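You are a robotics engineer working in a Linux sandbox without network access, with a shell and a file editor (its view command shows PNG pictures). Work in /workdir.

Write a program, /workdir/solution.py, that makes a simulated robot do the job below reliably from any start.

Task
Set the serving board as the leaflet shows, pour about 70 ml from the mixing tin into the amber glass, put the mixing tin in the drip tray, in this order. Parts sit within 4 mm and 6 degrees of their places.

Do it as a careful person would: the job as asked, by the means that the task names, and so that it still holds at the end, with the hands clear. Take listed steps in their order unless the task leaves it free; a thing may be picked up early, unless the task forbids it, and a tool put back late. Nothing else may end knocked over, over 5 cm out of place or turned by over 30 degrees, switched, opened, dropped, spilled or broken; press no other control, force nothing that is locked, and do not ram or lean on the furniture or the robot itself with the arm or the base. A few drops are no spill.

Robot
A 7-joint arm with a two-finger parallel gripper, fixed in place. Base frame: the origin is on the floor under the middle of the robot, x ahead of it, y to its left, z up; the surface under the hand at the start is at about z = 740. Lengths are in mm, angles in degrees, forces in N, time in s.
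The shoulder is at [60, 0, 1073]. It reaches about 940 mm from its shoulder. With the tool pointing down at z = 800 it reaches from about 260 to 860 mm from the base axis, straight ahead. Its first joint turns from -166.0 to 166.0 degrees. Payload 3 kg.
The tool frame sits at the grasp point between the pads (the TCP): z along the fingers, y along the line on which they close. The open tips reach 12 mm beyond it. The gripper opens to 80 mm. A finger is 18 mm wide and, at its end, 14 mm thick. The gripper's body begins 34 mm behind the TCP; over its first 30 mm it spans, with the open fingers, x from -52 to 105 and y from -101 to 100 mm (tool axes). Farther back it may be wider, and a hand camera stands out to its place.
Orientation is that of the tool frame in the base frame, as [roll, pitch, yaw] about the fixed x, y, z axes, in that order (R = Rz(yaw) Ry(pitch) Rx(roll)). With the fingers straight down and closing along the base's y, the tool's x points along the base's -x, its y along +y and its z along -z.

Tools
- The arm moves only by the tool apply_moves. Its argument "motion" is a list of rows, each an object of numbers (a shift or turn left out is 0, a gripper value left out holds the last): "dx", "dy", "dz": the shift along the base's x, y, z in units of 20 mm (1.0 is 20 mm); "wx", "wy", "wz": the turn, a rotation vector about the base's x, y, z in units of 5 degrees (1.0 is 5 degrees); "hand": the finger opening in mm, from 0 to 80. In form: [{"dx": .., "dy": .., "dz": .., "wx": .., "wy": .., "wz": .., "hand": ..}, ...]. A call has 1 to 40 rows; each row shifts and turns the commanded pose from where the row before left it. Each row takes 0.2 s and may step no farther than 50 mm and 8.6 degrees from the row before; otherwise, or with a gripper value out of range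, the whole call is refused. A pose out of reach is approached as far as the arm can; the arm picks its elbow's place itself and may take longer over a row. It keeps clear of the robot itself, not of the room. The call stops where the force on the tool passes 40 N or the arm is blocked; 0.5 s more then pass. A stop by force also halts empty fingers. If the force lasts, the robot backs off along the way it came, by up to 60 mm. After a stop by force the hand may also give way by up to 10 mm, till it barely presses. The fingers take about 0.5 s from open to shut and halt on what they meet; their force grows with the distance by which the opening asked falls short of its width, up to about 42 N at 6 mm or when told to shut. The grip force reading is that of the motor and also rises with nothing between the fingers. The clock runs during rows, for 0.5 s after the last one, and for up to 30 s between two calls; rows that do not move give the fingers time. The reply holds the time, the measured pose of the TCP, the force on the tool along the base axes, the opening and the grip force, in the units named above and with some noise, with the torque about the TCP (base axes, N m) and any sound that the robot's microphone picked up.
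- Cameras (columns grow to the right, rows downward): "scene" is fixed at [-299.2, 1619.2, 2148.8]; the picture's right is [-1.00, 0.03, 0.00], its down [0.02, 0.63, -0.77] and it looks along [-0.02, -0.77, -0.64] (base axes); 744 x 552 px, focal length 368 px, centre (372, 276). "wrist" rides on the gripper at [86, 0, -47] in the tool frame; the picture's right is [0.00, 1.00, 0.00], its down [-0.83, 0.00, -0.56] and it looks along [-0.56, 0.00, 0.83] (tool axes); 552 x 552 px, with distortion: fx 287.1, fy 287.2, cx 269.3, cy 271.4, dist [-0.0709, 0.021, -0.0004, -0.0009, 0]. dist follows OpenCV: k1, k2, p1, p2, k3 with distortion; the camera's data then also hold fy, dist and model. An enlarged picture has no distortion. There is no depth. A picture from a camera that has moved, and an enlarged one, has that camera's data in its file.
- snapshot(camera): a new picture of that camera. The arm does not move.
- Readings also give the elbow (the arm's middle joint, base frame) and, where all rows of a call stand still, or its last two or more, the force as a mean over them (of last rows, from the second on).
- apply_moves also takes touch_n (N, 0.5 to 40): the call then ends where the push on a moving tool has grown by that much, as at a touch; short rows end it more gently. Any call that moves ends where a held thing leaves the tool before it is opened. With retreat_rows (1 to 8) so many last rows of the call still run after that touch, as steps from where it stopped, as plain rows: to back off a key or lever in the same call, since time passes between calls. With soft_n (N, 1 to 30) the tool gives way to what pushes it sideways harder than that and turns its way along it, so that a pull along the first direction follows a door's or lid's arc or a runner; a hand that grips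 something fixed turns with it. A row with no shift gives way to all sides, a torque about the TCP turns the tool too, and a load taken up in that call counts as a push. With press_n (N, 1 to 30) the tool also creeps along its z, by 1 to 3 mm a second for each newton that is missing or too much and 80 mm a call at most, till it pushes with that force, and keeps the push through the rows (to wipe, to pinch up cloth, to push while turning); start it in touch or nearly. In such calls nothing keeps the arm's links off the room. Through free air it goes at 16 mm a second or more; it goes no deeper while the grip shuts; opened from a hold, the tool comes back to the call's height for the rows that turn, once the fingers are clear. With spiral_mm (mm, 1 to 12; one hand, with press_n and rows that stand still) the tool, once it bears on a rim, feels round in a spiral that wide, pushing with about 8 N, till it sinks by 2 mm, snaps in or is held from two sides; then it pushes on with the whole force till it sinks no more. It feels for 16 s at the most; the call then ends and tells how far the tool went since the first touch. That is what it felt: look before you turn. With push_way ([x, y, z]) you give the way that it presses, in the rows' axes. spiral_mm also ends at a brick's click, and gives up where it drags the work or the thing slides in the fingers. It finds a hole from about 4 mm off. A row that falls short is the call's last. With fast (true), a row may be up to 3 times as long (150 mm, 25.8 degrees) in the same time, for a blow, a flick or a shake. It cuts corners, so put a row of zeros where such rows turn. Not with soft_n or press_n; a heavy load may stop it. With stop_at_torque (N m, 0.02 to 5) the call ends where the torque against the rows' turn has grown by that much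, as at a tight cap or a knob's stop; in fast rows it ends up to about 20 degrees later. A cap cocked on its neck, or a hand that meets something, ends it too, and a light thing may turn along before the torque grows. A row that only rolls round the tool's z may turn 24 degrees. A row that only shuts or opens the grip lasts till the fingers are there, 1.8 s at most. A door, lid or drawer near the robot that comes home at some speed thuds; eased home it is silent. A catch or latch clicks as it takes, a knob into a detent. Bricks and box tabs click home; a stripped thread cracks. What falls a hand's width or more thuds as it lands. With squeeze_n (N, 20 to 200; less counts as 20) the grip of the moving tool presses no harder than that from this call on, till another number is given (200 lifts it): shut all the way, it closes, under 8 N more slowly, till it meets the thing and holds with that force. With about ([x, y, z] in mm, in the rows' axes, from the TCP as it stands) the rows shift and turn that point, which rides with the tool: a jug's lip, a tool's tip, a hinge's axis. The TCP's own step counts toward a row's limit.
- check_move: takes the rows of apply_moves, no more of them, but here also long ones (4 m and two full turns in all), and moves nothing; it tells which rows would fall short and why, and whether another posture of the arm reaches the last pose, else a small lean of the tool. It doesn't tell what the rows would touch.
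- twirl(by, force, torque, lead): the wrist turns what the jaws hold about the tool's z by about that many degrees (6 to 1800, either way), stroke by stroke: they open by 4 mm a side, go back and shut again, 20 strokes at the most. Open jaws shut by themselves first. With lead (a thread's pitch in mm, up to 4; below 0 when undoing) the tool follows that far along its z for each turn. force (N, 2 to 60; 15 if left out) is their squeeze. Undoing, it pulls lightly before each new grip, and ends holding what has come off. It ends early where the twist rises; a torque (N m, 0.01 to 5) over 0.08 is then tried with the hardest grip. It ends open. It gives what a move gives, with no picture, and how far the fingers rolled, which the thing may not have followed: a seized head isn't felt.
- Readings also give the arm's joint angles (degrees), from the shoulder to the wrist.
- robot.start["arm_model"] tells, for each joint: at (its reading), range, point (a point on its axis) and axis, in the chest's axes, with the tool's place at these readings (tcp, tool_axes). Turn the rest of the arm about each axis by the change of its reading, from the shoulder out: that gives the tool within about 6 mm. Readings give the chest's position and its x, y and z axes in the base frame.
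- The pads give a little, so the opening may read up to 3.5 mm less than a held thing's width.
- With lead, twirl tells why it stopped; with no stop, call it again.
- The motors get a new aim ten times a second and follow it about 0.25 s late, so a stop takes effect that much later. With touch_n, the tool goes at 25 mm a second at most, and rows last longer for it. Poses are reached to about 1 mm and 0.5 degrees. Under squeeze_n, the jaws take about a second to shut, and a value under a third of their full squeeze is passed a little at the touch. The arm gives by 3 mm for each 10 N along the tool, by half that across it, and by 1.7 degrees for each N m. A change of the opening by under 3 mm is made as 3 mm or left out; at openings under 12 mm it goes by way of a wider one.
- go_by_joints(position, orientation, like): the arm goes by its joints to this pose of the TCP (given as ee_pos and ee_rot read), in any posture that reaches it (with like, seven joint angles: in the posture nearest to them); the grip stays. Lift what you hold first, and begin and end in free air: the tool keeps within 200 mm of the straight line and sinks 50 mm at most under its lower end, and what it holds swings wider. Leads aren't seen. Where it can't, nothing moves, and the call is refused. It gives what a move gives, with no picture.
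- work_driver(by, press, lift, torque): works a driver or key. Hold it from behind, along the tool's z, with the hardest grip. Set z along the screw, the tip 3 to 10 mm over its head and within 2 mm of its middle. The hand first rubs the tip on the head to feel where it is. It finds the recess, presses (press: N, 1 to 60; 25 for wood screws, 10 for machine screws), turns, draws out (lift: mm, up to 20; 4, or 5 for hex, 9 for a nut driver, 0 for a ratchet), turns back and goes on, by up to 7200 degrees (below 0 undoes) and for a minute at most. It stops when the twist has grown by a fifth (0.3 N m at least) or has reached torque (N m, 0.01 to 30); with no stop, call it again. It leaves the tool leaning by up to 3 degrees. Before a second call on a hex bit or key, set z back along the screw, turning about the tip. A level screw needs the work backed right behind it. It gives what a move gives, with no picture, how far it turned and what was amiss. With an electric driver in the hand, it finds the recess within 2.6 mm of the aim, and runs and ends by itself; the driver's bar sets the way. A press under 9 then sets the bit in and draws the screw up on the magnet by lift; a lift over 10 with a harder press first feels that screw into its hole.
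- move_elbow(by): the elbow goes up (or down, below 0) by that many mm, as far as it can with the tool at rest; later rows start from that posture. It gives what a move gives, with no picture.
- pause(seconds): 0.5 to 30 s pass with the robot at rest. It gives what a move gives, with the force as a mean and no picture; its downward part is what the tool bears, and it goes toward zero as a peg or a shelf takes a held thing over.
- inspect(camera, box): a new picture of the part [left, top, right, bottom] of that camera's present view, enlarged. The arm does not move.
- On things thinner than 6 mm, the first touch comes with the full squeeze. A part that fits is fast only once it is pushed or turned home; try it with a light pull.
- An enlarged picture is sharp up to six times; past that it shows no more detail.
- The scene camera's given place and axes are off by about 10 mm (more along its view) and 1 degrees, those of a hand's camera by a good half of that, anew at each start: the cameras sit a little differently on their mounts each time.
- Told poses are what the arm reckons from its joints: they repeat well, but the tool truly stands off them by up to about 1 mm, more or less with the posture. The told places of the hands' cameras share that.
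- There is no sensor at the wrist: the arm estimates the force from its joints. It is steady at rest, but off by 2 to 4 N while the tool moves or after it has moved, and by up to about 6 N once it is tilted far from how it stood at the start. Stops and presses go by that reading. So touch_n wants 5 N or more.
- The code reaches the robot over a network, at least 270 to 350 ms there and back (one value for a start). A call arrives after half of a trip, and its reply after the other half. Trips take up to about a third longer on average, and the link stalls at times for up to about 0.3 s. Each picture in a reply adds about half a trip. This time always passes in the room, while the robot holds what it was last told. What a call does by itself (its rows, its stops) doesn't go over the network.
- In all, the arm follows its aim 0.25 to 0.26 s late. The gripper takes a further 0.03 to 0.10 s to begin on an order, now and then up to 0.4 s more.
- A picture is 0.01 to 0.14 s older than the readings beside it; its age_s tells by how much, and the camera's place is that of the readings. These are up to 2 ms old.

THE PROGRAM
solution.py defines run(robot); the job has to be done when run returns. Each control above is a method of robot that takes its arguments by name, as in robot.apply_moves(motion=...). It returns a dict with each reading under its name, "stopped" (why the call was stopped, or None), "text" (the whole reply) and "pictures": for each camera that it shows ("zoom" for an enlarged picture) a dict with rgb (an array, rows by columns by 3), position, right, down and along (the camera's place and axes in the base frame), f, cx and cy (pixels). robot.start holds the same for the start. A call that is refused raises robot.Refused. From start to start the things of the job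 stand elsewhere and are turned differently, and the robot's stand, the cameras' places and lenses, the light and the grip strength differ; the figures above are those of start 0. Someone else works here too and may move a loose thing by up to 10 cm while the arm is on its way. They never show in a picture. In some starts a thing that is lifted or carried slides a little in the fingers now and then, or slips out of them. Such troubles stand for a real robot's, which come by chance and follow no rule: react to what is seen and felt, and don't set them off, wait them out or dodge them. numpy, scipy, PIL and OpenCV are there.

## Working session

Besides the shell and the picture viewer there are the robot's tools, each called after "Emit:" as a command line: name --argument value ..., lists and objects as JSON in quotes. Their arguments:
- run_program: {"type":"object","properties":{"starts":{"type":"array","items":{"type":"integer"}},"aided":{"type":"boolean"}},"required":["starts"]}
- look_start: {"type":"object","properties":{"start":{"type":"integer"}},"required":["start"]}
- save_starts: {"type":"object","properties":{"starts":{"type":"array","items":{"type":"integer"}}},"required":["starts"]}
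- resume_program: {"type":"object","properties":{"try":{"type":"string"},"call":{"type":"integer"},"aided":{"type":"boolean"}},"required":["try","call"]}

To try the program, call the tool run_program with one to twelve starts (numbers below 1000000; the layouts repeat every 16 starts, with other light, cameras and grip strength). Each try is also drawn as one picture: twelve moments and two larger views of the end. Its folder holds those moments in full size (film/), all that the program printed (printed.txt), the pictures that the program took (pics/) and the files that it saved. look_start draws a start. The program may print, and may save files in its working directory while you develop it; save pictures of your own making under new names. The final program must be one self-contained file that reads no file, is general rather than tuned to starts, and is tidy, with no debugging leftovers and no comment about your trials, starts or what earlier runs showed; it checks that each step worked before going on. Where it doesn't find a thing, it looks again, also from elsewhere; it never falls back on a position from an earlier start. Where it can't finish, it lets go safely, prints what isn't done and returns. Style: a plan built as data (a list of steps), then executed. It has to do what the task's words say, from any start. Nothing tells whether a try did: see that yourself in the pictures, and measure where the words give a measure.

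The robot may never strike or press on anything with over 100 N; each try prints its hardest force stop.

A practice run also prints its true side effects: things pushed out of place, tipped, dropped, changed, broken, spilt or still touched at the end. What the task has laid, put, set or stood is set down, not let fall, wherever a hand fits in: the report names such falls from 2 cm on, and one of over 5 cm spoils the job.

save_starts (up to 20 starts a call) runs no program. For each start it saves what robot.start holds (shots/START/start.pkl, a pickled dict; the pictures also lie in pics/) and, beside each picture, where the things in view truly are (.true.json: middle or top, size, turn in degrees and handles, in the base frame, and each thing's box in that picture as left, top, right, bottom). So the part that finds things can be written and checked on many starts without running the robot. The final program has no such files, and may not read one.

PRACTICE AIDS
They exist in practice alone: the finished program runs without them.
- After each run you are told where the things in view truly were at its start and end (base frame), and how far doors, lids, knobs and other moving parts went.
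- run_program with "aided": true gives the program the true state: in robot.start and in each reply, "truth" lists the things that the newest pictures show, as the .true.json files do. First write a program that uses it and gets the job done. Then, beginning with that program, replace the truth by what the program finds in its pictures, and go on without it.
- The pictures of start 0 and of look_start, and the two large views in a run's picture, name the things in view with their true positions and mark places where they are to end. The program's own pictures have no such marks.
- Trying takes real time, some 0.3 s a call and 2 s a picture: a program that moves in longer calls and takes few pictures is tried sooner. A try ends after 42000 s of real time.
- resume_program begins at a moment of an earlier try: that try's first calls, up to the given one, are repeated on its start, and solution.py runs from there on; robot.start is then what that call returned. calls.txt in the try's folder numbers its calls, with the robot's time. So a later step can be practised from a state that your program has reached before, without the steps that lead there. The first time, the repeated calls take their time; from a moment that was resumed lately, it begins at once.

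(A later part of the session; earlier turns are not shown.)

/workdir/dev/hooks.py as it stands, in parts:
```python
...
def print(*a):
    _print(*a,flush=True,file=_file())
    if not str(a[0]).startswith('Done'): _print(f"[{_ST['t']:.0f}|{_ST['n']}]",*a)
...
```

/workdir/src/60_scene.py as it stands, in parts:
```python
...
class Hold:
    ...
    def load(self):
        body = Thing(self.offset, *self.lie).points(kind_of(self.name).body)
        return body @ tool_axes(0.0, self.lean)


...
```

Emit:
run_program --starts '[34,36,40,41,42,43,44,45,46,47]' --aided true

```text
start 34: the program ran to its end; ended at 756 s after 428 calls; force stops 0; side effects: none; picture: runs/030_start34/film.png
truly, at the start (base frame, mm): serving board middle [214.0, 568.0, 752.0], turned -45.0 degrees; amber glass middle [316.0, 664.0, 810.0], turned 50.0 degrees; soda glass middle [122.0, 471.0, 810.0], turned 77.0 degrees; ice block middle [-37.0, 683.0, 758.0], turned -38.0 degrees; ice block middle [11.0, 647.0, 758.0], turned -38.0 degrees; ice block middle [0.0, 731.0, 758.0], turned -38.0 degrees; ice block middle [47.0, 694.0, 758.0], turned -38.0 degrees; ice block middle [36.0, 778.0, 758.0], turned -38.0 degrees; ice block middle [84.0, 742.0, 758.0], turned -38.0 degrees; cone strainer middle [324.0, 411.0, 762.0], turned -140.0 degrees; garnish lime middle [403.0, 595.0, 752.0], turned 105.0 degrees; mixing tin middle [382.0, 341.0, 803.0], turned -48.0 degrees; serve drips top [430.0, 444.0, 744.0], turned 46.0 degrees
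truly, at the end (base frame, mm): serving board middle [214.0, 568.0, 752.0], turned -45.0 degrees; amber glass middle [236.0, 560.0, 822.0], turned -175.0 degrees; soda glass middle [163.0, 631.0, 822.0], turned 63.0 degrees; ice block middle [165.0, 630.0, 836.0], turned -44.0 degrees; cone strainer middle [237.0, 560.0, 884.0], turned -111.0 degrees; garnish lime middle [287.0, 509.0, 764.0], turned -90.0 degrees; mixing tin middle [427.0, 443.0, 807.0], turned 129.0 degrees; serve drips top [430.0, 444.0, 744.0], turned 46.0 degrees; strainer rest middle [276.0, 347.0, 760.0], turned -45.0 degrees; drip tray middle [430.0, 444.0, 746.0], turned 46.0 degrees; bitters box middle [459.0, 311.0, 756.0], turned -45.0 degrees; shipping label middle [585.0, 374.0, 815.0], turned -45.0 degrees; whiskey stones box middle [382.0, 233.0, 753.0], turned -45.0 degrees; dried rosemary box middle [514.0, 257.0, 753.0], turned -45.0 degrees; label feeder middle [609.0, 397.0, 777.0], turned -45.0 degrees; cane sugar box middle [440.0, 175.0, 755.0], turned -45.0 degrees
[702|403] Poured 71 ml.

start 36: the program ran to its end; ended at 805 s after 447 calls; force stops 0; side effects: none; picture: runs/030_start36/film.png
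truly, at the start (base frame, mm): serving board middle [297.0, 540.0, 752.0], turned -45.0 degrees; amber glass middle [463.0, 549.0, 810.0], turned -3.0 degrees; soda glass middle [395.0, 636.0, 810.0], turned -95.0 degrees; ice block middle [78.0, 663.0, 758.0], turned -44.0 degrees; ice block middle [121.0, 621.0, 758.0], turned -44.0 degrees; ice block middle [119.0, 706.0, 758.0], turned -44.0 degrees; ice block middle [162.0, 665.0, 758.0], turned -44.0 degrees; ice block middle [161.0, 749.0, 758.0], turned -44.0 degrees; ice block middle [204.0, 708.0, 758.0], turned -44.0 degrees; cone strainer middle [521.0, 467.0, 762.0], turned 103.0 degrees; garnish lime middle [274.0, 368.0, 752.0], turned -37.0 degrees; mixing tin middle [216.0, 442.0, 803.0], turned 130.0 degrees; serve drips top [587.0, 433.0, 744.0], turned 144.0 degrees
truly, at the end (base frame, mm): serving board middle [297.0, 540.0, 752.0], turned -45.0 degrees; amber glass middle [320.0, 532.0, 822.0], turned -33.0 degrees; soda glass middle [248.0, 604.0, 822.0], turned 175.0 degrees; ice block middle [249.0, 603.0, 836.0], turned -45.0 degrees; ice block middle [247.0, 604.0, 778.0], turned -42.0 degrees; ice block middle [247.0, 604.0, 807.0], turned -42.0 degrees; cone strainer middle [320.0, 531.0, 884.0], turned 88.0 degrees; garnish lime middle [371.0, 480.0, 764.0], turned -37.0 degrees; mixing tin middle [585.0, 431.0, 807.0], turned 44.0 degrees; serve drips top [587.0, 433.0, 744.0], turned 144.0 degrees; strainer rest middle [382.0, 311.0, 760.0], turned -45.0 degrees; bitters box middle [566.0, 276.0, 756.0], turned -45.0 degrees; whiskey stones box middle [488.0, 198.0, 753.0], turned -45.0 degrees; drip tray middle [587.0, 433.0, 746.0], turned 144.0 degrees; dried rosemary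 box middle [620.0, 221.0, 753.0], turned -45.0 degrees; cane sugar box middle [547.0, 139.0, 755.0], turned -45.0 degrees
[702|400] Poured 71 ml.

start 40: the program ran to its end; ended at 878 s after 489 calls; force stops 0; side effects: none; picture: runs/030_start40/film.png
truly, at the start (base frame, mm): serving board middle [255.0, 449.0, 752.0], turned -136.0 degrees; amber glass middle [535.0, 513.0, 810.0], turned -137.0 degrees; soda glass middle [312.0, 745.0, 810.0], turned -158.0 degrees; ice block middle [57.0, 527.0, 758.0], turned -53.0 degrees; ice block middle [93.0, 479.0, 758.0], turned -53.0 degrees; ice block middle [105.0, 563.0, 758.0], turned -53.0 degrees; ice block middle [141.0, 515.0, 758.0], turned -53.0 degrees; ice block middle [154.0, 599.0, 758.0], turned -53.0 degrees; ice block middle [189.0, 550.0, 758.0], turned -53.0 degrees; cone strainer middle [376.0, 611.0, 762.0], turned 33.0 degrees; garnish lime middle [386.0, 388.0, 752.0], turned -152.0 degrees; mixing tin middle [455.0, 317.0, 803.0], turned 93.0 degrees; serve drips top [599.0, 403.0, 744.0], turned -43.0 degrees
truly, at the end (base frame, mm): serving board middle [255.0, 449.0, 752.0], turned -136.0 degrees; amber glass middle [248.0, 429.0, 822.0], turned -3.0 degrees; soda glass middle [320.0, 497.0, 822.0], turned 50.0 degrees; ice block middle [321.0, 497.0, 778.0], turned -136.0 degrees; ice block middle [321.0, 497.0, 807.0], turned 134.0 degrees; ice block middle [318.0, 498.0, 836.0], turned -134.0 degrees; cone strainer middle [249.0, 428.0, 884.0], turned 46.0 degrees; garnish lime middle [196.0, 378.0, 764.0], turned 42.0 degrees; mixing tin middle [599.0, 403.0, 807.0], turned 178.0 degrees; serve drips top [599.0, 403.0, 744.0], turned -43.0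 degrees; strainer rest middle [382.0, 241.0, 760.0], turned -45.0 degrees; drip tray middle [599.0, 403.0, 746.0], turned -43.0 degrees; bitters box middle [566.0, 205.0, 756.0], turned -45.0 degrees; whiskey stones box middle [488.0, 127.0, 753.0], turned -45.0 degrees; shipping label middle [691.0, 268.0, 815.0], turned -45.0 degrees; label feeder middle [715.0, 291.0, 777.0], turned -45.0 degrees
[795|451] Poured 69 ml.

start 41: the program ran to its end; ended at 1567 s after 804 calls; force stops 0; side effects: none; picture: runs/030_start41/film.png
truly, at the start (base frame, mm): serving board middle [559.0, 199.0, 752.0], turned -41.0 degrees; amber glass middle [767.0, 269.0, 810.0], turned 32.0 degrees; soda glass middle [528.0, 561.0, 810.0], turned -27.0 degrees; ice block middle [277.0, 296.0, 758.0], turned -41.0 degrees; ice block middle [322.0, 256.0, 758.0], turned -41.0 degrees; ice block middle [317.0, 341.0, 758.0], turned -41.0 degrees; ice block middle [362.0, 301.0, 758.0], turned -41.0 degrees; ice block middle [356.0, 386.0, 758.0], turned -41.0 degrees; ice block middle [401.0, 346.0, 758.0], turned -41.0 degrees; cone strainer middle [681.0, 60.0, 762.0], turned -52.0 degrees; garnish lime middle [526.0, 77.0, 752.0], turned -146.0 degrees; mixing tin middle [621.0, 372.0, 803.0], turned -110.0 degrees; serve drips top [859.0, 149.0, 744.0], turned -26.0 degrees
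truly, at the end (base frame, mm): serving board middle [559.0, 199.0, 752.0], turned -41.0 degrees; amber glass middle [581.0, 192.0, 822.0], turned -163.0 degrees; soda glass middle [503.0, 259.0, 822.0], turned 172.0 degrees; ice block middle [501.0, 258.0, 778.0], turned -43.0 degrees; ice block middle [502.0, 259.0, 807.0], turned -132.0 degrees; ice block middle [505.0, 258.0, 836.0], turned -41.0 degrees; cone strainer middle [581.0, 192.0, 884.0], turned 12.0 degrees; garnish lime middle [635.0, 146.0, 764.0], turned -143.0 degrees; mixing tin middle [858.0, 149.0, 807.0], turned -20.0 degrees; serve drips top [859.0, 149.0, 744.0], turned -26.0 degrees; strainer rest middle [629.0, -7.0, 760.0], turned -45.0 degrees; bitters box middle [813.0, -42.0, 756.0], turned -45.0 degrees
solution.py:421: RuntimeWarning: overflow encountered in multiply
  return cv2.distanceTransform((~mask).astype(np.uint8), cv2.DIST_L2, 5) * self.CELL
[1463|756] Poured 74 ml.

start 42: the program ran to its end; ended at 2468 s after 1227 calls; force stops 0; side effects: none; picture: runs/030_start42/film.png
truly, at the start (base frame, mm): serving board middle [397.0, 463.0, 752.0], turned 54.0 degrees; amber glass middle [217.0, 357.0, 810.0], turned 171.0 degrees; soda glass middle [312.0, 750.0, 810.0], turned -113.0 degrees; ice block middle [103.0, 523.0, 758.0], turned -44.0 degrees; ice block middle [146.0, 481.0, 758.0], turned -44.0 degrees; ice block middle [145.0, 566.0, 758.0], turned -44.0 degrees; ice block middle [188.0, 525.0, 758.0], turned -44.0 degrees; ice block middle [186.0, 610.0, 758.0], turned -44.0 degrees; ice block middle [229.0, 568.0, 758.0], turned -44.0 degrees; cone strainer middle [592.0, 338.0, 766.0], turned -72.0 degrees; garnish lime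 middle [544.0, 213.0, 752.0], turned -96.0 degrees; mixing tin middle [458.0, 314.0, 803.0], turned -51.0 degrees; serve drips top [599.0, 355.0, 744.0], turned -18.0 degrees
truly, at the end (base frame, mm): serving board middle [397.0, 464.0, 752.0], turned 54.0 degrees; amber glass middle [399.0, 485.0, 822.0], turned 161.0 degrees; soda glass middle [340.0, 404.0, 822.0], turned 106.0 degrees; ice block middle [340.0, 404.0, 836.0], turned 145.0 degrees; ice block middle [335.0, 398.0, 778.0], turned -38.0 degrees; ice block middle [339.0, 404.0, 807.0], turned 53.0 degrees; cone strainer middle [399.0, 486.0, 884.0], turned 147.0 degrees; garnish lime middle [443.0, 545.0, 764.0], turned 168.0 degrees; mixing tin middle [599.0, 355.0, 807.0], turned -117.0 degrees; serve drips top [599.0, 355.0, 744.0], turned -18.0 degrees; strainer rest middle [417.0, 205.0, 760.0], turned -45.0 degrees; drip tray middle [599.0, 355.0, 746.0], turned -18.0 degrees; bitters box middle [601.0, 170.0, 756.0], turned -45.0 degrees; shipping label middle [727.0, 232.0, 815.0], turned -45.0 degrees; whiskey stones box middle [523.0, 92.0, 753.0], turned -45.0 degrees; leaflet middle [618.0, 644.0, 873.0], turned -50.0 degrees
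[96|44] Trouble with the soda glass in the end recess: the board is not where it should be.
[934|481] Trouble with a square stack of 2 in the soda glass: the board is not where it should be.
[1294|647] Trouble with a square stack of 2 in the soda glass: a move ended early (stopped in row 3: the held thing left the tool; the commanded pose is now the measured one).
[1332|668] Trouble with a square stack of 2 in the soda glass: the board is not where it should be.
[2044|1010] The ice in the soda glass stays 7 mm and -3 degrees off.
[2373|1182] Poured 69 ml.

start 43: the program ran to its end; ended at 1334 s after 689 calls; force stops 0; side effects: none; picture: runs/030_start43/film.png
truly, at the start (base frame, mm): serving board middle [285.0, 408.0, 752.0], turned -41.0 degrees; amber glass middle [394.0, 525.0, 810.0], turned 160.0 degrees; soda glass middle [294.0, 565.0, 810.0], turned 120.0 degrees; ice block middle [50.0, 560.0, 758.0], turned -40.0 degrees; ice block middle [95.0, 521.0, 758.0], turned -40.0 degrees; ice block middle [89.0, 606.0, 758.0], turned -40.0 degrees; ice block middle [134.0, 567.0, 758.0], turned -40.0 degrees; ice block middle [127.0, 651.0, 758.0], turned -40.0 degrees; ice block middle [173.0, 613.0, 758.0], turned -40.0 degrees; cone strainer middle [231.0, 276.0, 762.0], turned -9.0 degrees; garnish lime middle [127.0, 386.0, 752.0], turned -90.0 degrees; mixing tin middle [432.0, 273.0, 803.0], turned -82.0 degrees; serve drips top [551.0, 325.0, 744.0], turned -42.0 degrees
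truly, at the end (base frame, mm): serving board middle [285.0, 408.0, 752.0], turned -41.0 degrees; amber glass middle [307.0, 401.0, 822.0], turned 74.0 degrees; soda glass middle [232.0, 468.0, 822.0], turned 55.0 degrees; ice block middle [231.0, 468.0, 836.0], turned -43.0 degrees; cone strainer middle [308.0, 401.0, 884.0], turned -79.0 degrees; garnish lime middle [362.0, 354.0, 764.0], turned -145.0 degrees; mixing tin middle [550.0, 324.0, 807.0], turned -98.0 degrees; serve drips top [551.0, 325.0, 744.0], turned -42.0 degrees; drip tray middle [551.0, 325.0, 746.0], turned -42.0 degrees; strainer rest middle [346.0, 205.0, 760.0], turned -45.0 degrees; shipping label middle [656.0, 232.0, 815.0], turned -45.0 degrees; bitters box middle [530.0, 170.0, 756.0], turned -45.0 degrees; label feeder middle [679.0, 256.0, 777.0], turned -45.0 degrees; whiskey stones box middle [453.0, 92.0, 753.0], turned -45.0 degrees; dried rosemary box middle [585.0, 115.0, 753.0], turned -45.0 degrees; leaflet middle [537.0, 663.0, 873.0], turned -48.0 degrees
[961|524] Trouble with 70 ml in the amber glass: the level in the tin cannot be seen.
[1056|564] Trouble with 70 ml in the amber glass: the level in the tin cannot be seen.
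[1147|604] Trouble with 70 ml in the amber glass: the level in the tin cannot be seen.
[1240|645] Poured 75 ml.

start 44: the program ran to its end; ended at 874 s after 425 calls; force stops 0; side effects: serve ice on the floor; serve ice on the floor; serve ice on the floor; serve amber broken; picture: runs/030_start44/film.png
truly, at the start (base frame, mm): serving board middle [299.0, 522.0, 752.0], turned -43.0 degrees; amber glass middle [473.0, 564.0, 810.0], turned -113.0 degrees; soda glass middle [276.0, 809.0, 810.0], turned 177.0 degrees; ice block middle [56.0, 635.0, 758.0], turned -46.0 degrees; ice block middle [98.0, 592.0, 758.0], turned -46.0 degrees; ice block middle [99.0, 677.0, 758.0], turned -46.0 degrees; ice block middle [141.0, 634.0, 758.0], turned -46.0 degrees; ice block middle [143.0, 719.0, 758.0], turned -46.0 degrees; ice block middle [184.0, 676.0, 758.0], turned -46.0 degrees; cone strainer middle [186.0, 463.0, 762.0], turned 44.0 degrees; garnish lime middle [268.0, 330.0, 752.0], turned 169.0 degrees; mixing tin middle [432.0, 673.0, 803.0], turned -175.0 degrees; serve drips top [547.0, 439.0, 744.0], turned -156.0 degrees
truly, at the end (base frame, mm): serving board middle [299.0, 522.0, 752.0], turned -43.0 degrees; amber glass middle [3466.0, 5842.0, -59942.0], turned -105.0 degrees; soda glass middle [248.0, 583.0, 822.0], turned 58.0 degrees; ice block middle [98.0, 592.0, 758.0], turned -46.0 degrees; ice block middle [141.0, 634.0, 758.0], turned -46.0 degrees; ice block middle [184.0, 676.0, 758.0], turned -46.0 degrees; cone strainer middle [186.0, 463.0, 762.0], turned 44.0 degrees; garnish lime middle [268.0, 330.0, 752.0], turned 169.0 degrees; mixing tin middle [432.0, 673.0, 803.0], turned -175.0 degrees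; serve drips top [547.0, 439.0, 744.0], turned -156.0 degrees; ice tray middle [120.0, 655.0, 744.0], turned -46.0 degrees
[487|256] Trouble with a square stack of 3 in the amber glass: the board is not where it should be.
[581|300] Trouble with a square stack of 3 in the amber glass: a move ended early (stopped in row 5: the held thing left the tool; the commanded pose is now the measured one).
[591|306] Trouble with a square stack of 3 in the amber glass: the amber glass seems to have been moved.
[623|329] Trouble with a square stack of 3 in the amber glass: the amber glass has not been found.
[680|353] Trouble with a square stack of 3 in the amber glass: the amber glass has not been found.
[738|377] Trouble with a square stack of 3 in the amber glass: the amber glass has not been found.
[795|400] Trouble with a square stack of 3 in the amber glass: the amber glass has not been found.
[854|424] Trouble with a square stack of 3 in the amber glass: the amber glass has not been found.
[873|425] Not done: a square stack of 3 in the amber glass; ice block 1 into the soda glass; a square stack of 1 in the soda glass; ice block 2 into the soda glass; a square stack of 2 in the soda glass; ice block 3 into the soda glass; a square stack of 3 in the soda glass; the lime in the small recess; the strainer on the amber glass; 70 ml in the amber glass; the mixing tin in the drip tray.
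Traceback (most recent call last):
  File "solution.py", line 1879, in run
    if 16 in STEPS and not _ST['w'].scene.hold: _side_views(_ST['w'])
                                                ~~~~~~~~~~~^^^^^^^^^^
  File "solution.py", line 1869, in _side_views
    G=w.scene['amber glass'].top; K=w.arm.linkage; _ST['tag']='glass side'; n=0
      ~~~~~~~^^^^^^^^^^^^^^^
  File "solution.py", line 947, in __getitem__
    raise Missing(f"the {name} has not been found")
<run_path>.Missing: the amber glass has not been found
[873|425] Traceback (most recent call last):
  File "solution.py", line 1879, in run
    if 16 in STEPS and not _ST['w'].scene.hold: _side_views(_ST['w'])
                                                ~~~~~~~~~~~^^^^^^^^^^
  File "solution.py", line 1869, in _side_views
    G=w.scene['amber glass'].top; K=w.arm.linkage; _ST['tag']='glass side'; n=0
      ~~~~~~~^^^^^^^^^^^^^^^
  File "solution.py", line 947, in __getitem__
    raise Missing(f"the {name} has not been found")
<run_path>.Missing: the amber glass has not been found

start 45: the program ran to its end; ended at 976 s after 560 calls; force stops 0; side effects: none; picture: runs/030_start45/film.png
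truly, at the start (base frame, mm): serving board middle [334.0, 556.0, 752.0], turned -40.0 degrees; amber glass middle [454.0, 641.0, 810.0], turned -117.0 degrees; soda glass middle [330.0, 804.0, 810.0], turned 54.0 degrees; ice block middle [56.0, 640.0, 758.0], turned -43.0 degrees; ice block middle [100.0, 599.0, 758.0], turned -43.0 degrees; ice block middle [96.0, 684.0, 758.0], turned -43.0 degrees; ice block middle [140.0, 643.0, 758.0], turned -43.0 degrees; ice block middle [137.0, 728.0, 758.0], turned -43.0 degrees; ice block middle [181.0, 687.0, 758.0], turned -43.0 degrees; cone strainer middle [460.0, 276.0, 762.0], turned 34.0 degrees; garnish lime middle [227.0, 493.0, 752.0], turned -39.0 degrees; mixing tin middle [475.0, 399.0, 803.0], turned -5.0 degrees; serve drips top [592.0, 469.0, 744.0], turned 155.0 degrees
truly, at the end (base frame, mm): serving board middle [334.0, 556.0, 752.0], turned -40.0 degrees; amber glass middle [356.0, 551.0, 822.0], turned 23.0 degrees; soda glass middle [279.0, 613.0, 822.0], turned -167.0 degrees; ice block middle [278.0, 615.0, 807.0], turned -130.0 degrees; ice block middle [279.0, 614.0, 778.0], turned -41.0 degrees; ice block middle [279.0, 614.0, 836.0], turned -39.0 degrees; cone strainer middle [356.0, 550.0, 884.0], turned 54.0 degrees; garnish lime middle [412.0, 504.0, 764.0], turned 41.0 degrees; mixing tin middle [593.0, 470.0, 807.0], turned -53.0 degrees; serve drips top [592.0, 469.0, 744.0], turned 155.0 degrees; strainer rest middle [382.0, 311.0, 760.0], turned -45.0 degrees; bitters box middle [566.0, 276.0, 756.0], turned -45.0 degrees; drip tray middle [592.0, 469.0, 746.0], turned 155.0 degrees; whiskey stones box middle [488.0, 198.0, 753.0], turned -45.0 degrees; shipping label middle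 [700.0, 325.0, 815.0], turned -38.0 degrees; dried rosemary box middle [620.0, 221.0, 753.0], turned -45.0 degrees
[374|212] Trouble with ice block 1 into the soda glass: the ice block 5 is not where it was.
[795|460] Trouble with 70 ml in the amber glass: the hand met something on its way to the mixing tin.
[812|471] Trouble with 70 ml in the amber glass: the hand met something on its way to the mixing tin.
[830|482] Trouble with 70 ml in the amber glass: the hand met something on its way to the mixing tin.
[848|493] Trouble with 70 ml in the amber glass: the hand met something on its way to the mixing tin.
[866|504] Trouble with 70 ml in the amber glass: the hand met something on its way to the mixing tin.
[923|534] Poured 71 ml.

start 46: the program ran to its end; ended at 1922 s after 997 calls; force stops 0; side effects: none; picture: runs/030_start46/film.png
truly, at the start (base frame, mm): serving board middle [351.0, 520.0, 752.0], turned -44.0 degrees; amber glass middle [479.0, 552.0, 810.0], turned -10.0 degrees; soda glass middle [435.0, 628.0, 810.0], turned 136.0 degrees; ice block middle [80.0, 618.0, 758.0], turned -48.0 degrees; ice block middle [121.0, 573.0, 758.0], turned -48.0 degrees; ice block middle [124.0, 658.0, 758.0], turned -48.0 degrees; ice block middle [165.0, 614.0, 758.0], turned -48.0 degrees; ice block middle [169.0, 699.0, 758.0], turned -48.0 degrees; ice block middle [209.0, 654.0, 758.0], turned -48.0 degrees; cone strainer middle [385.0, 294.0, 758.0], turned -61.0 degrees; garnish lime middle [205.0, 468.0, 752.0], turned -77.0 degrees; mixing tin middle [465.0, 348.0, 803.0], turned -61.0 degrees; serve drips top [612.0, 472.0, 744.0], turned -124.0 degrees
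truly, at the end (base frame, mm): serving board middle [351.0, 520.0, 752.0], turned -44.0 degrees; amber glass middle [372.0, 514.0, 822.0], turned -172.0 degrees; soda glass middle [300.0, 582.0, 822.0], turned 149.0 degrees; ice block middle [302.0, 581.0, 778.0], turned 50.0 degrees; ice block middle [302.0, 581.0, 807.0], turned -130.0 degrees; ice block middle [302.0, 581.0, 836.0], turned -40.0 degrees; cone strainer middle [372.0, 514.0, 884.0], turned 133.0 degrees; garnish lime middle [426.0, 463.0, 764.0], turned 148.0 degrees; mixing tin middle [612.0, 472.0, 807.0], turned -96.0 degrees; serve drips top [612.0, 472.0, 744.0], turned -124.0 degrees; strainer rest middle [340.0, 337.0, 760.0], turned -45.0 degrees; bitters box middle [566.0, 276.0, 756.0], turned -45.0 degrees; whiskey stones box middle [488.0, 198.0, 753.0], turned -45.0 degrees; shipping label middle [691.0, 338.0, 815.0], turned -45.0 degrees; drip tray middle [612.0, 472.0, 746.0], turned -124.0 degrees; dried rosemary box middle [620.0, 222.0, 753.0], turned -45.0 degrees
[377|202] Trouble with ice block 3 into the amber glass: a move ended early (stopped in row 3: the held thing left the tool; the commanded pose is now the measured one).
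[1191|619] The ice in the soda glass stays 8 mm and 3 degrees off.
[1477|780] Trouble with the lime in the small recess: the lime is not where it should be.
[1561|819] Trouble with the lime in the small recess: a move ended early (stopped in row 1: the held thing left the tool; the commanded pose is now the measured one).
[1590|836] Trouble with the strainer on the amber glass: the hand has no room for the strainer.
[1769|920] Trouble with 70 ml in the amber glass: a move ended early (stopped in row 8: the held thing left the tool; the commanded pose is now the measured one).
[1824|950] Poured 69 ml.

start 47: the program ran to its end; ended at 2757 s after 1378 calls; force stops 0; side effects: none; picture: runs/030_start47/film.png
truly, at the start (base frame, mm): serving board middle [365.0, 553.0, 752.0], turned 137.0 degrees; amber glass middle [463.0, 631.0, 810.0], turned 16.0 degrees; soda glass middle [165.0, 576.0, 810.0], turned -64.0 degrees; ice block middle [34.0, 703.0, 758.0], turned -43.0 degrees; ice block middle [78.0, 662.0, 758.0], turned -43.0 degrees; ice block middle [74.0, 747.0, 758.0], turned -43.0 degrees; ice block middle [118.0, 706.0, 758.0], turned -43.0 degrees; ice block middle [115.0, 791.0, 758.0], turned -43.0 degrees; ice block middle [159.0, 750.0, 758.0], turned -43.0 degrees; cone strainer middle [519.0, 446.0, 762.0], turned -143.0 degrees; garnish lime middle [232.0, 521.0, 752.0], turned -28.0 degrees; mixing tin middle [405.0, 751.0, 803.0], turned 167.0 degrees; serve drips top [580.0, 557.0, 744.0], turned 62.0 degrees; whiskey stones box middle [488.0, 269.0, 753.0], turned -45.0 degrees; strainer rest middle [382.0, 382.0, 760.0], turned -45.0 degrees
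truly, at the end (base frame, mm): serving board middle [365.0, 553.0, 752.0], turned 137.0 degrees; amber glass middle [345.0, 558.0, 822.0], turned -101.0 degrees; soda glass middle [418.0, 490.0, 822.0], turned 137.0 degrees; ice block middle [416.0, 491.0, 778.0], turned -131.0 degrees; ice block middle [416.0, 492.0, 836.0], turned 47.0 degrees; ice block middle [416.0, 491.0, 807.0], turned -42.0 degrees; cone strainer middle [345.0, 559.0, 884.0], turned -157.0 degrees; garnish lime middle [291.0, 610.0, 764.0], turned 108.0 degrees; mixing tin middle [580.0, 557.0, 807.0], turned 88.0 degrees; serve drips top [580.0, 557.0, 744.0], turned 62.0 degrees; strainer rest middle [382.0, 382.0, 760.0], turned -45.0 degrees; whiskey stones box middle [488.0, 269.0, 753.0], turned -45.0 degrees; bitters box middle [566.0, 347.0, 756.0], turned -45.0 degrees; shipping label middle [691.0, 409.0, 815.0], turned -45.0 degrees; drip tray middle [580.0, 557.0, 746.0], turned 62.0 degrees; cane sugar box middle [547.0, 210.0, 755.0], turned -45.0 degrees
[1658|842] Trouble with a square stack of 1 in the soda glass: the board is not where it should be.
[2283|1134] Trouble with a square stack of 1 in the soda glass: the board is not where it should be.
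[2660|1333] Poured 68 ml.
```

```bash
cd /workdir; ls runs/030_start44; grep -nE "block|true_up|take .*glass|Trouble|hold|stopped|sound|confirm board" runs/030_start44/trace.txt | cut -c1-170 | sed -n '20,110p'
```

```text
calls.txt
film
film.png
log.pkl
pics
printed.txt
solution.py
trace.txt
40:   [234|120] examine ice block 5 1.50 [100.3 678.5 773.   44.1   0. ]  err [1.3 1.5 0.5] yaw 0 tilt 0
41:   [238|124] confirm ice block 5 1.48 [100.2 678.7 773.   44.1   0. ]  err [1.2 1.7 0.5] yaw 0 tilt 0
43:   [265|139] true_up 3 -0.00 -0.00 [ 0.1  0.3 -0.1]
44:Done: ice block 2 into the amber glass.
45:   [271|143] block down 1.22 -1.1,-1.0/0 true 0,0/0 -0,-1/0
48:   [271|143] take ice block 4 [0.  0.  4.6] lean 10 turn -140 lie (0.0, 0.0)
49:   [281|148] examine ice block 4 1.26 [ 56.7 636.9 773.   43.8   0. ]  err [0.7 1.9 0.5] yaw -0 tilt 0
50:   [285|152] confirm ice block 4 1.44 [ 56.5 636.4 773.   44.6   0. ]  err [0.5 1.4 0.5] yaw 1 tilt 0
52:   [327|180] true_up 16 0.00 -0.10 [ 0.2 -0.1  0.1]
53:Done: ice block 3 into the amber glass.
54:   [332|184] block down 1.18 -4.7,-4.4/2 true 3,1/-1 1,2/-1 -4,-5/0
55:   [332|184] take amber glass [ 0.   0.  12.3] lean 40 turn 74 lie (0.0, 0.0)
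58:   [361|201] hold True [ 0.   0.  12.3] 40.2 op 57.7 26.8 top [320.1 517.1 936.6]  err [1.1 0.1 0.6] yaw -22 tilt 0
59:   [396|208] hold True [ 0.   0.  12.3] 40.2 op 57.3 25.2 top [ 375.   489.9 1062. ]  err [ 2.  -1.1  0. ] yaw -17 tilt 1
60:   [396|209] block held 7.2 true 5,-1/-4 5,-1/-4 5,-1/-3
61:   [408|214] hold True [ 2.2  0.  10.3] 43.2 op 57.3 25.9 top [ 376.1  490.  1060.6]  err [ 0.1  1.  -1.4] yaw -17 tilt 0
62:   [408|215] block held 2.0 true 2,1/-2 2,0/-1 3,0/-1
63:   [420|220] hold True [ 2.2  0.  10.3] 43.2 op 57.3 25.5 top [ 377.9  488.8 1060.8]  err [ 2.9 -0.2 -1.2] yaw -17 tilt 2
64:   [420|221] block held -6.5 true -7,1/-2 -8,0/-1 -8,0/-0
65:   [432|226] hold True [ 2.2  0.  10.3] 43.2 op 57.3 25.9 top [ 373.5  489.9 1059.9]  err [ 3.5 -1.1 -1.1] yaw -16 tilt 3
66:   [432|227] block held -6.5 true -7,-0/-1 -8,-0/-1 -9,-0/-0
67:   [444|232] hold True [ 2.2  0.  10.3] 43.2 op 56.8 23.7 top [ 370.8  492.2 1060.4]  err [ 3.8 -1.8 -1.6] yaw -15 tilt 2
68:   [444|233] block held -7.0 true -5,-0/-5 -8,-0/-4 -9,-0/-3
69:   [457|238] hold True [ 2.2  0.  10.3] 43.2 op 56.8 24.0 top [ 366.1  495.1 1060.2]  err [ 4.1 -1.9 -1.8] yaw -15 tilt 2
70:   [457|239] block held -4.2 true -4,-1/-5 -5,-0/-5 -6,-1/-3
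71:   [469|244] hold True [ 2.2  0.  10.3] 43.2 op 56.8 24.0 top [ 364.9  494.7 1060.2]  err [ 3.9 -1.3 -1.8] yaw -14 tilt 2
72:   [469|245] block held -7.2 true -6,-1/-5 -8,-0/-3 -8,-1/-1
73:   [482|250] hold True [ 2.2  0.  10.3] 43.2 op 56.8 24.1 top [ 361.4  497.4 1060.4]  err [ 3.4 -1.6 -1.6] yaw -15 tilt 2
74:   [482|251] block held 0.2 true 1,-0/-6 0,0/-4 -1,0/-2
75:   [487|255] hold True [ 2.2  0.  10.3] 43.2 op 56.8 24.1 top [ 321.7  516.7 1051.4]  err [ 3.7 -2.3 -1.6] yaw -14 tilt 2
76:Trouble with a square stack of 3 in the amber glass: the board is not where it should be.
77:   [502|261] stopped: in row 17: the force on the tool changed by as much  [3.7, -0.5, -0.6] [257.5, 407.1, 868.9]
81:   [536|285] take amber glass [ 0.   0.  12.3] lean 40 turn -155 lie (0.0, 0.0)
84:   [578|299] hold True [ 0.   0.  12.3] 40.2 op 57.3 26.9 top [248.5 407.7 925.4]  err [0.5 0.7 0.4] yaw -4 tilt 0
85:   [581|300] stopped: in row 5: the held thing left the tool; the commande [0.6, -0.7, -0.9] [248.5, 408.5, 978.1]
86:Trouble with a square stack of 3 in the amber glass: a move ended early (stopped in row 5: the held thing left the tool; the commanded pose is now the measured one).
87:   [585|303] take amber glass [ 0.   0.  12.3] lean 40 turn 115 lie (0.0, 0.0)
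88:Trouble with a square stack of 3 in the amber glass: the amber glass seems to have been moved.
91:Trouble with a square stack of 3 in the amber glass: the amber glass has not been found.
94:Trouble with a square stack of 3 in the amber glass: the amber glass has not been found.
97:Trouble with a square stack of 3 in the amber glass: the amber glass has not been found.
99:Trouble with a square stack of 3 in the amber glass: the amber glass has not been found.
102:Trouble with a square stack of 3 in the amber glass: the amber glass has not been found.
103:Not done: a square stack of 3 in the amber glass; ice block 1 into the soda glass; a square stack of 1 in the soda glass; ice block 2 into the soda glass; a square st
106:    if 16 in STEPS and not _ST['w'].scene.hold: _side_views(_ST['w'])
```

```bash
cd /workdir; for s in 34 36 40 41 42 43 45 46 47; do echo == $s; grep -E "block down|true_up|take .*glass" runs/030_start$s/trace.txt | sed -E 's/^ *\[[0-9]+\|([0-9]+)\]/\1/; s/ lie.*//; s/\[ ?0\. +0\. +[0-9.]+ ?\]//' | tail -n +3 | cut -c1-90; done
```

```text
== 34
119 true_up 18 0.07 0.00 [ 0.3 -0.1  0. ]
123 block down 1.27 1.1,0.4/0 true 1,1/0
149 true_up 5 -0.03 0.00 [0.1 0.3 0.2]
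153 block down 1.37 -1.4,0.7/0 true 1,1/0 -1,1/-1
182 true_up 9 -0.03 -0.00 [ 0.  -0.2 -0.1]
186 block down 1.25 1.4,0.7/0 true -1,1/0 -1,1/-1 1,1/1
207 true_up 0 -0.00 -0.00 [ 0.2  0.1 -0.4]
211 block down 1.45 -0.0,0.7/0 true -0,1/0
253 true_up 23 -0.10 -0.10 [ 0.  -0.3  0. ]
257 block down 1.39 1.8,0.4/0 true -0,1/0 2,1/0
289 true_up 11 0.08 -0.00 [-0.   0.  -0.3]
293 block down 1.33 1.8,0.4/2 true -0,1/0 2,1/0 2,1/1
== 36
108 true_up 3 -0.03 -0.00 [ 0.3  0.5 -0.4]
112 block down 1.02 0.4,0.4/-2 true 1,1/0
138 true_up 4 0.00 0.00 [-0.2  0.5 -0.1]
142 block down 1.12 0.0,0.0/0 true 1,1/0 0,0/0
181 true_up 16 0.10 0.10 [-0.1 -0.6 -0.3]
185 block down 1.03 -0.7,0.7/2 true 1,1/0 1,0/-1 -1,1/1
209 true_up 1 0.04 0.00 [-0.2  0.4 -0.3]
213 block down 1.27 -0.4,-0.4/0 true 0,0/-1
238 true_up 3 0.05 -0.00 [0.5 0.3 0.2]
242 block down 1.10 -5.7,-0.0/0 true 0,0/-1 -5,1/0
242 take soda glass  lean 40 turn -118
283 block down 1.25 -0.4,-0.4/2 true -1,-1/3 -1,-1/3
310 true_up 7 -0.07 -0.00 [-0.1 -0.   0.2]
314 block down 1.16 1.4,-0.0/-0 true -1,-1/3 -1,-1/3 1,-0/-0
== 40
119 true_up 15 -0.00 0.00 [-0.1  0.2 -0.2]
123 block down 1.27 -0.3,-0.4/1 true -1,-1/-0
153 true_up 8 -0.00 0.00 [-0.5 -0.2 -0.1]
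157 block down 1.46 -1.8,-0.4/1 true 0,0/-0 -1,-0/1
190 true_up 12 -0.08 -0.00 [-0.  -0.2  0.2]
194 block down 1.26 1.8,-0.3/1 true 0,0/-0 -3,-0/1 1,0/1
230 true_up 15 0.02 0.00 [-0.1  0.  -0.3]
234 block down 1.31 1.1,-0.3/1 true 1,-1/-0
267 true_up 9 -0.04 0.00 [-0.1 -0.4  0.1]
271 block down 1.10 0.3,3.2/1 true 1,-1/-0 -0,3/-0
271 take soda glass  lean 40 turn 162
335 block down 1.30 -0.7,1.4/-1 true -1,1/-0 -1,1/-0
359 true_up 3 0.05 -0.00 [-0.3  0.4 -0.2]
363 block down 1.07 0.7,-2.1/3 true -1,1/-0 -1,1/-0 1,-2/2
== 41
113 true_up 14 -0.09 -0.00 [ 0.   0.1 -0.1]
117 block down 1.16 -3.6,-1.2/0 true -4,-1/0
117 take amber glass  lean 40 turn 118
234 block down 1.04 -3.6,-0.5/-1 true -4,-0/-1
234 take amber glass  lean 40 turn 118
299 block down 1.13 -2.5,-0.9/-2 true -3,0/-1
328 true_up 4 -0.06 -0.00 [-0.1 -0.4  0.5]
332 block down 1.13 -3.8,2.0/2 true -3,-1/0 -4,3/2
332 take amber glass  lean 40 turn 118
373 block down 1.06 -0.5,-1.7/5 true -1,-1/4 -0,-1/5
373 take amber glass  lean 40 turn 118
425 block down 1.06 -1.5,-0.6/-3 true -1,0/-2 -1,-1/-2
451 true_up 6 -0.03 0.00 [ 0.  -0.1 -0.1]
455 block down 1.29 -2.7,-3.0/1 true -1,0/-2 -1,-1/-2 -2,-3/1
455 take amber glass  lean 40 turn 118
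512 block down 1.07 -2.2,-0.6/-3 true -2,-1/-1 -2,-1/-1 -2,-1/-0
543 true_up 8 -0.03 0.00 [ 0.4 -0.1  0. ]
547 block down 1.00 4.2,-1.7/-3 true 4,-2/-3
547 take soda glass  lean 40 turn -72
599 block down 1.25 -0.5,-2.4/-2 true -1,-2/-2
621 true_up 2 0.00 -0.00 [0.6 0.4 0.2]
625 block down 1.07 -0.8,-2.1/0 true -1,-2/-2 -1,-2/-1
661 true_up 14 0.07 0.00 [0.1 0.1 0.1]
665 block down 1.09 2.4,-0.5/0 true -1,-2/-2 -1,-1/-1 2,1/0
== 42
104 take amber glass  lean 20 turn 174
152 true_up 0 0.00 -0.00 [-0.4  0.2  0.3]
156 block down 1.15 0.4,0.3/1 true 1,1/0
179 true_up 4 -0.03 0.00 [-0.2 -0.2  0.1]
183 block down 1.36 0.3,-7.2/1 true 1,1/0 0,-7/1
183 take amber glass  lean 40 turn 179
228 block down 1.28 1.5,0.5/-3 true 1,1/-4 1,1/-3
262 true_up 11 -0.05 -0.00 [0.  0.2 0.1]
266 block down 1.19 -0.7,0.1/1 true 1,1/-4 1,-0/-3 0,0/0
302 true_up 15 0.07 -0.00 [-0.1  0.2 -0.1]
306 block down 1.20 0.0,0.0/1 true 0,0/0
332 true_up 5 -0.06 -0.00 [-0.1 -0.4 -0.1]
336 block down 1.12 -1.9,-3.3/-1 true 0,0/0 -2,-4/-1
336 take soda glass  lean 10 turn -1
423 block down 1.25 6.3,-1.0/1 true 7,-1/5 6,-2/2
423 take soda glass  lean 40 turn -91
509 take soda glass  lean 10 turn -151
541 block down 1.20 0.1,0.7/9 true 0,1/9 0,1/9
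541 take soda glass  lean 10 turn 179
631 take soda glass  lean 40 turn -66
650 take soda glass  lean 40 turn -66
697 take soda glass  lean 40 turn -67
725 block down 1.12 -0.3,-6.4/-39 true -1,-4/-39 -1,-6/-39
725 take soda glass  lean 10 turn -1
833 take soda glass  lean 10 turn 114
864 block down 1.21 -2.9,-2.8/-29 true -2,-2/-31 -3,-3/-29
864 take soda glass  lean 40 turn 89
891 take soda glass  lean 40 turn 129
923 block down 1.28 -1.8,-0.1/-5 true -1,0/-4 -1,0/-3
923 take soda glass  lean 10 turn 179
974 take soda glass  lean 10 turn 111
1010 block down 1.41 -7.4,0.8/-3 true -7,-0/-3 -8,1/-3
1046 true_up 16 -0.00 0.10 [-0.3 -0.6 -0.5]
1050 block down 1.17 2.5,-0.0/7 true -7,-0/-3 -8,-1/-2 3,-0/7
1050 take soda glass  lean 10 turn -1
1095 block down 1.17 0.0,0.0/1 true -8,0/-2 -1,1/-1 0,0/1
== 43
117 true_up 16 0.10 0.10 [-0.6  0.  -0.1]
121 block down 0.98 -0.7,0.0/0 true -1,1/0
145 true_up 4 -0.02 -0.00 [-0.4  0.2 -0.2]
149 block down 1.24 -0.8,-7.4/0 true -1,1/0 -0,-7/0
149 take amber glass  lean 40 turn 80
232 block down 1.20 1.7,-0.5/-2 true 1,-0/-3 1,-0/-2
275 true_up 21 -0.10 0.10 [-0.4 -0.1 -0.2]
279 block down 1.21 0.4,0.3/0 true 1,-0/-3 1,-0/-2 0,1/-1
302 true_up 2 -0.00 -0.00 [0.1 0.1 0.4]
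306 block down 1.20 0.6,-2.2/0 true -1,-2/0
326 true_up 1 0.00 -0.00 [ 0.4  0.4 -0.3]
330 block down 0.98 -0.8,-1.4/0 true -0,-3/0 -2,-1/-1
360 true_up 7 0.00 0.00 [-0.3 -0.  -0.1]
364 block down 1.08 6.1,0.7/2 true -1,-2/0 -2,-1/-1 5,0/2
364 take soda glass  lean 40 turn -111
413 block down 0.98 -0.8,-0.7/-0 true -1,-1/-2 -1,-1/-2 -1,-1/-2
== 45
130 true_up 23 0.00 0.10 [-0.   0.1  0.6]
134 block down 1.24 -0.1,2.5/1 true 0,3/-0
161 true_up 6 -0.03 -0.00 [-0.1 -0.1 -0.3]
165 block down 1.10 2.2,0.5/-1 true -1,2/-0 5,0/1
203 true_up 15 -0.10 0.00 [-0.1 -0.1 -0.7]
207 block down 1.24 -1.5,-0.6/-1 true -1,2/-0 4,-0/1 -1,-1/-0
265 true_up 11 0.00 -0.00 [ 0.1 -0.  -0.1]
269 block down 1.35 0.4,1.0/1 true 1,1/-0
307 true_up 16 -0.00 0.10 [0.2 0.2 0.3]
311 block down 1.15 0.4,-3.6/-1 true 0,1/-0 -0,-4/-0
311 take soda glass  lean 40 turn -110
358 block down 1.20 -0.6,0.8/-1 true -1,1/-1 -1,1/-0
385 true_up 9 -0.02 -0.00 [-0.1  0.2 -0.1]
389 block down 1.05 -1.0,1.2/1 true -1,1/-1 -2,1/-0 -1,1/1
== 46
117 true_up 17 0.00 -0.10 [0.2 0.3 0.4]
121 block down 1.30 0.0,0.7/1 true -1,1/-0
145 true_up 3 -0.06 -0.00 [-0.2  0.6  0.2]
149 block down 1.34 1.8,2.4/-1 true -1,1/-0 2,2/-1
149 take amber glass  lean 40 turn 78
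187 block down 1.28 -1.8,-1.0/3 true -2,-1/3 -1,-1/2
231 true_up 6 0.04 0.00 [ 0.1  0.3 -0.2]
235 block down 1.36 2.2,1.4/-1 true -2,-1/3 -1,-1/2 3,1/-2
266 true_up 14 0.00 0.00 [-0.2 -0.2  0. ]
270 block down 1.41 4.3,0.6/1 true 5,1/-0
270 take soda glass  lean 40 turn -111
387 block down 1.23 4.2,-0.1/0 true 4,-0/1
387 take soda glass  lean 40 turn -111
506 block down 1.33 -7.1,0.2/1 true -8,-1/2
506 take soda glass  lean 40 turn -111
619 block down 1.33 1.2,7.4/3 true 2,7/2
646 true_up 7 0.07 -0.00 [-0.   0.2  0. ]
650 block down 1.08 -1.8,0.4/-3 true 2,7/2 -1,0/-3
685 true_up 12 -0.08 0.09 [-0.3  0.  -0.2]
689 block down 1.13 -5.9,2.6/-5 true 2,6/1 -0,-1/-4 -6,3/-5
689 take soda glass  lean 40 turn -111
772 block down 1.21 1.8,1.0/3 true 2,1/4 2,1/4 2,1/4
== 47
124 true_up 28 -0.13 0.10 [-0.2 -0.2 -0.7]
128 block down 1.00 -0.3,0.4/1 true -1,1/-0
171 true_up 22 0.07 -0.10 [-0.1  0.2 -0.1]
175 block down 1.16 -2.2,-4.9/1 true 0,1/-0 -2,-4/1
175 take amber glass  lean 40 turn -107
252 block down 1.19 -1.1,0.4/5 true -1,-1/5 -1,-1/4
252 take amber glass  lean 40 turn -106
311 block down 1.11 1.4,0.7/2 true 1,1/2 1,1/1
340 true_up 7 0.07 0.00 [-0.1  0.4  0.3]
344 block down 1.29 7.4,0.1/0 true 1,1/2 3,-0/1 8,0/0
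344 take amber glass  lean 40 turn -106
382 block down 1.15 0.3,-0.4/6 true 1,-1/7 1,-1/7 1,-1/6
382 take amber glass  lean 40 turn -106
465 block down 1.15 1.1,1.0/0 true 1,-0/2 1,-0/2 1,-0/1
494 true_up 9 0.04 0.00 [ 0.1  0.1 -0.4]
498 block down 1.25 -5.4,-1.6/-36 true -5,-2/-37
498 take soda glass  lean 40 turn 83
618 block down 1.20 -7.0,1.6/-28 true -7,2/-28
618 take soda glass  lean 40 turn 83
735 block down 1.25 0.6,-2.1/-28 true 1,-2/-28
735 take soda glass  lean 40 turn 83
872 take soda glass  lean 10 turn 136
902 block down 1.20 -4.4,6.9/20 true -4,7/21
902 take soda glass  lean 40 turn 83
1010 take soda glass  lean 10 turn -174
1044 block down 1.11 -1.9,-6.0/2 true -2,-6/0
1044 take soda glass  lean 40 turn 83
1115 take soda glass  lean 40 turn -84
1159 take soda glass  lean 10 turn -134
1191 block down 1.25 0.7,0.7/2 true 1,-0/2
1220 true_up 10 0.00 -0.00 [ 0.   0.4 -0.5]
1224 block down 1.19 2.2,1.4/0 true 2,1/2 3,1/1
1245 true_up 1 0.00 -0.00 [-0.3  0.1 -0.3]
1249 block down 1.03 1.8,1.0/0 true 2,1/2 2,1/1 3,-0/0
```

```bash
cd /workdir; ls start0/pics shots/0 shots/0/pics; python -c "
import json,glob
for f in glob.glob('shots/0/pics/*scene*.true.json'):
    d=json.load(open(f)); print(json.dumps(d)[:2500])
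"; grep -B3 -A2 "left the tool; the commande " runs/030_start4[246]/trace.txt | grep -E "stopped: |take|hold " | cut -c1-200; grep -h "left the tool" runs/01[3-7]*/printed.txt runs/029*/printed.txt | grep "\[" | cut -c1-160 | head -20
```

```text
shots/0:
pics
start.pkl

shots/0/pics:
000_scene.json
000_scene.png
000_scene.true.json
000_wrist.json
000_wrist.png
000_wrist.true.json

start0/pics:
000_scene.json
000_scene.png
000_wrist.json
000_wrist.png
{"time_s": 0.0, "things": [{"name": "serving board", "centre": [634.0, 179.0, 752.0], "size": [260.0, 105.0, 24.0], "yaw": -86.0, "tilt": 0, "foot_top_z": [740.0, 764.0], "box": [170, 295, 205, 333]}, {"name": "amber glass", "centre": [755.0, 392.0, 810.0], "size": [58.0, 58.0, 140.0], "yaw": -177.0, "tilt": 0, "foot_top_z": [740.0, 880.0], "box": [131, 322, 155, 351]}, {"name": "soda glass", "centre": [752.0, 201.0, 810.0], "size": [58.0, 58.0, 140.0], "yaw": -73.0, "tilt": 0, "foot_top_z": [740.0, 880.0], "box": [149, 295, 171, 321]}, {"name": "ice block", "centre": [478.0, 461.0, 758.0], "size": [29.0, 29.0, 29.0], "yaw": -104.0, "tilt": 0, "foot_top_z": [744.0, 773.0], "box": [196, 349, 205, 358]}, {"name": "ice block", "centre": [463.0, 403.0, 758.0], "size": [29.0, 29.0, 29.0], "yaw": -104.0, "tilt": 0, "foot_top_z": [744.0, 773.0], "box": [203, 340, 212, 348]}, {"name": "ice block", "centre": [536.0, 447.0, 758.0], "size": [29.0, 29.0, 29.0], "yaw": -104.0, "tilt": 0, "foot_top_z": [744.0, 773.0], "box": [184, 347, 194, 356]}, {"name": "ice block", "centre": [522.0, 389.0, 758.0], "size": [29.0, 29.0, 29.0], "yaw": -104.0, "tilt": 0, "foot_top_z": [744.0, 773.0], "box": [192, 338, 201, 346]}, {"name": "ice block", "centre": [594.0, 433.0, 758.0], "size": [29.0, 29.0, 29.0], "yaw": -104.0, "tilt": 0, "foot_top_z": [744.0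, 773.0], "box": [173, 345, 183, 354]}, {"name": "ice block", "centre": [580.0, 374.0, 758.0], "size": [29.0, 29.0, 29.0], "yaw": -104.0, "tilt": 0, "foot_top_z": [744.0, 773.0], "box": [181, 336, 190, 344]}, {"name": "cone strainer", "centre": [482.0, -71.0, 758.0], "size": [59.0, 58.0, 45.0], "yaw": 7.0, "tilt": 51, "foot_top_z": [712.0, 804.0], "box": [223, 276, 234, 283]}, {"name": "garnish lime", "centre": [449.0, 139.0, 752.0], "size": [52.0, 52.0, 23.0], "yaw": 168.0, "tilt": 0, "foot_top_z": [740.0, 763.0], "box": [220, 302, 230, 310]}, {"name": "mixing tin", "centre": [564.0, -85.0, 803.0], "size": [56.0, 56.0, 125.0], "yaw": 4.0, "tilt": 0, "foot_top_z": [740.0, 865.0], "box": [206, 263, 221, 285]}, {"name": "serve drips", "top": [797.0, 37.0, 744.0], "size": [102.0, 102.0], "yaw": 173.0}]}
runs/030_start42/trace.txt:   [1294|647] stopped: in row 3: the held thing left the tool; the commande [0.2, 1.4, -2.4] [258.6, 443.8, 912.4]
runs/030_start42/trace.txt-   [1298|650] take soda glass [ 0.   0.  12.3] lean 40 turn -66 lie (0.0, 0.0)
runs/030_start44/trace.txt-   [578|299] hold True [ 0.   0.  12.3] 40.2 op 57.3 26.9 top [248.5 407.7 925.4]  err [0.5 0.7 0.4] yaw -4 tilt 0
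runs/030_start44/trace.txt:   [581|300] stopped: in row 5: the held thing left the tool; the commande [0.6, -0.7, -0.9] [248.5, 408.5, 978.1]
runs/030_start44/trace.txt-   [585|303] take amber glass [ 0.   0.  12.3] lean 40 turn 115 lie (0.0, 0.0)
runs/030_start46/trace.txt-   [352|187] take ice block 3 [0.  0.  4.6] lean 10 turn 142 lie (0.0, 0.0)
runs/030_start46/trace.txt:   [377|202] stopped: in row 3: the held thing left the tool; the commande [-0.3, 0.7, 0.4] [168.3, 697.5, 814.1]
runs/030_start46/trace.txt-   [383|205] take ice block 3 [0. 0. 6.] lean 0 turn -39 lie (0.0, 0.0)
runs/030_start46/trace.txt:   [1561|819] stopped: in row 1: the held thing left the tool; the commande [-0.5, 0.9, -0.9] [273.7, 394.7, 771.3]
runs/030_start46/trace.txt-   [1562|821] hold True [-0.  -0.  -4.9] -19.6 op 47.5 18.4 top [273.8 394.7 766.4]  err [-0.2 -0.3  0.7] yaw -12 tilt 0
runs/030_start46/trace.txt-   [1764|918] hold True [ 1.8  0.  53. ] 76.6 op 52.3 24.1 top [287.1 429.  908.8]  err [-4.3 -0.1 -0.2] yaw 3 tilt 0
runs/030_start46/trace.txt:   [1769|920] stopped: in row 8: the held thing left the tool; the commande [1.0, 0.6, 0.9] [279.1, 428.3, 964.8]
runs/030_start46/trace.txt-   [1773|923] take mixing tin [ 4.  0. 55.] lean 70 turn -60 lie (0.0, 0.0)
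   [85|34] stopped: stopped in row 3: the held thing left the tool; the commanded pose is  [0.4, -0.6, 0.5] [277.2, 720.7, 907.5]
   [458|258] stopped: in row 1: the held thing left the tool; the commande [-0.1, 2.6, -3.7] [540.0, 472.8, 779.4]
   [808|394] stopped: in row 3: the held thing left the tool; the commande [-0.6, 1.0, -2.9] [154.9, 597.3, 813.4]
```

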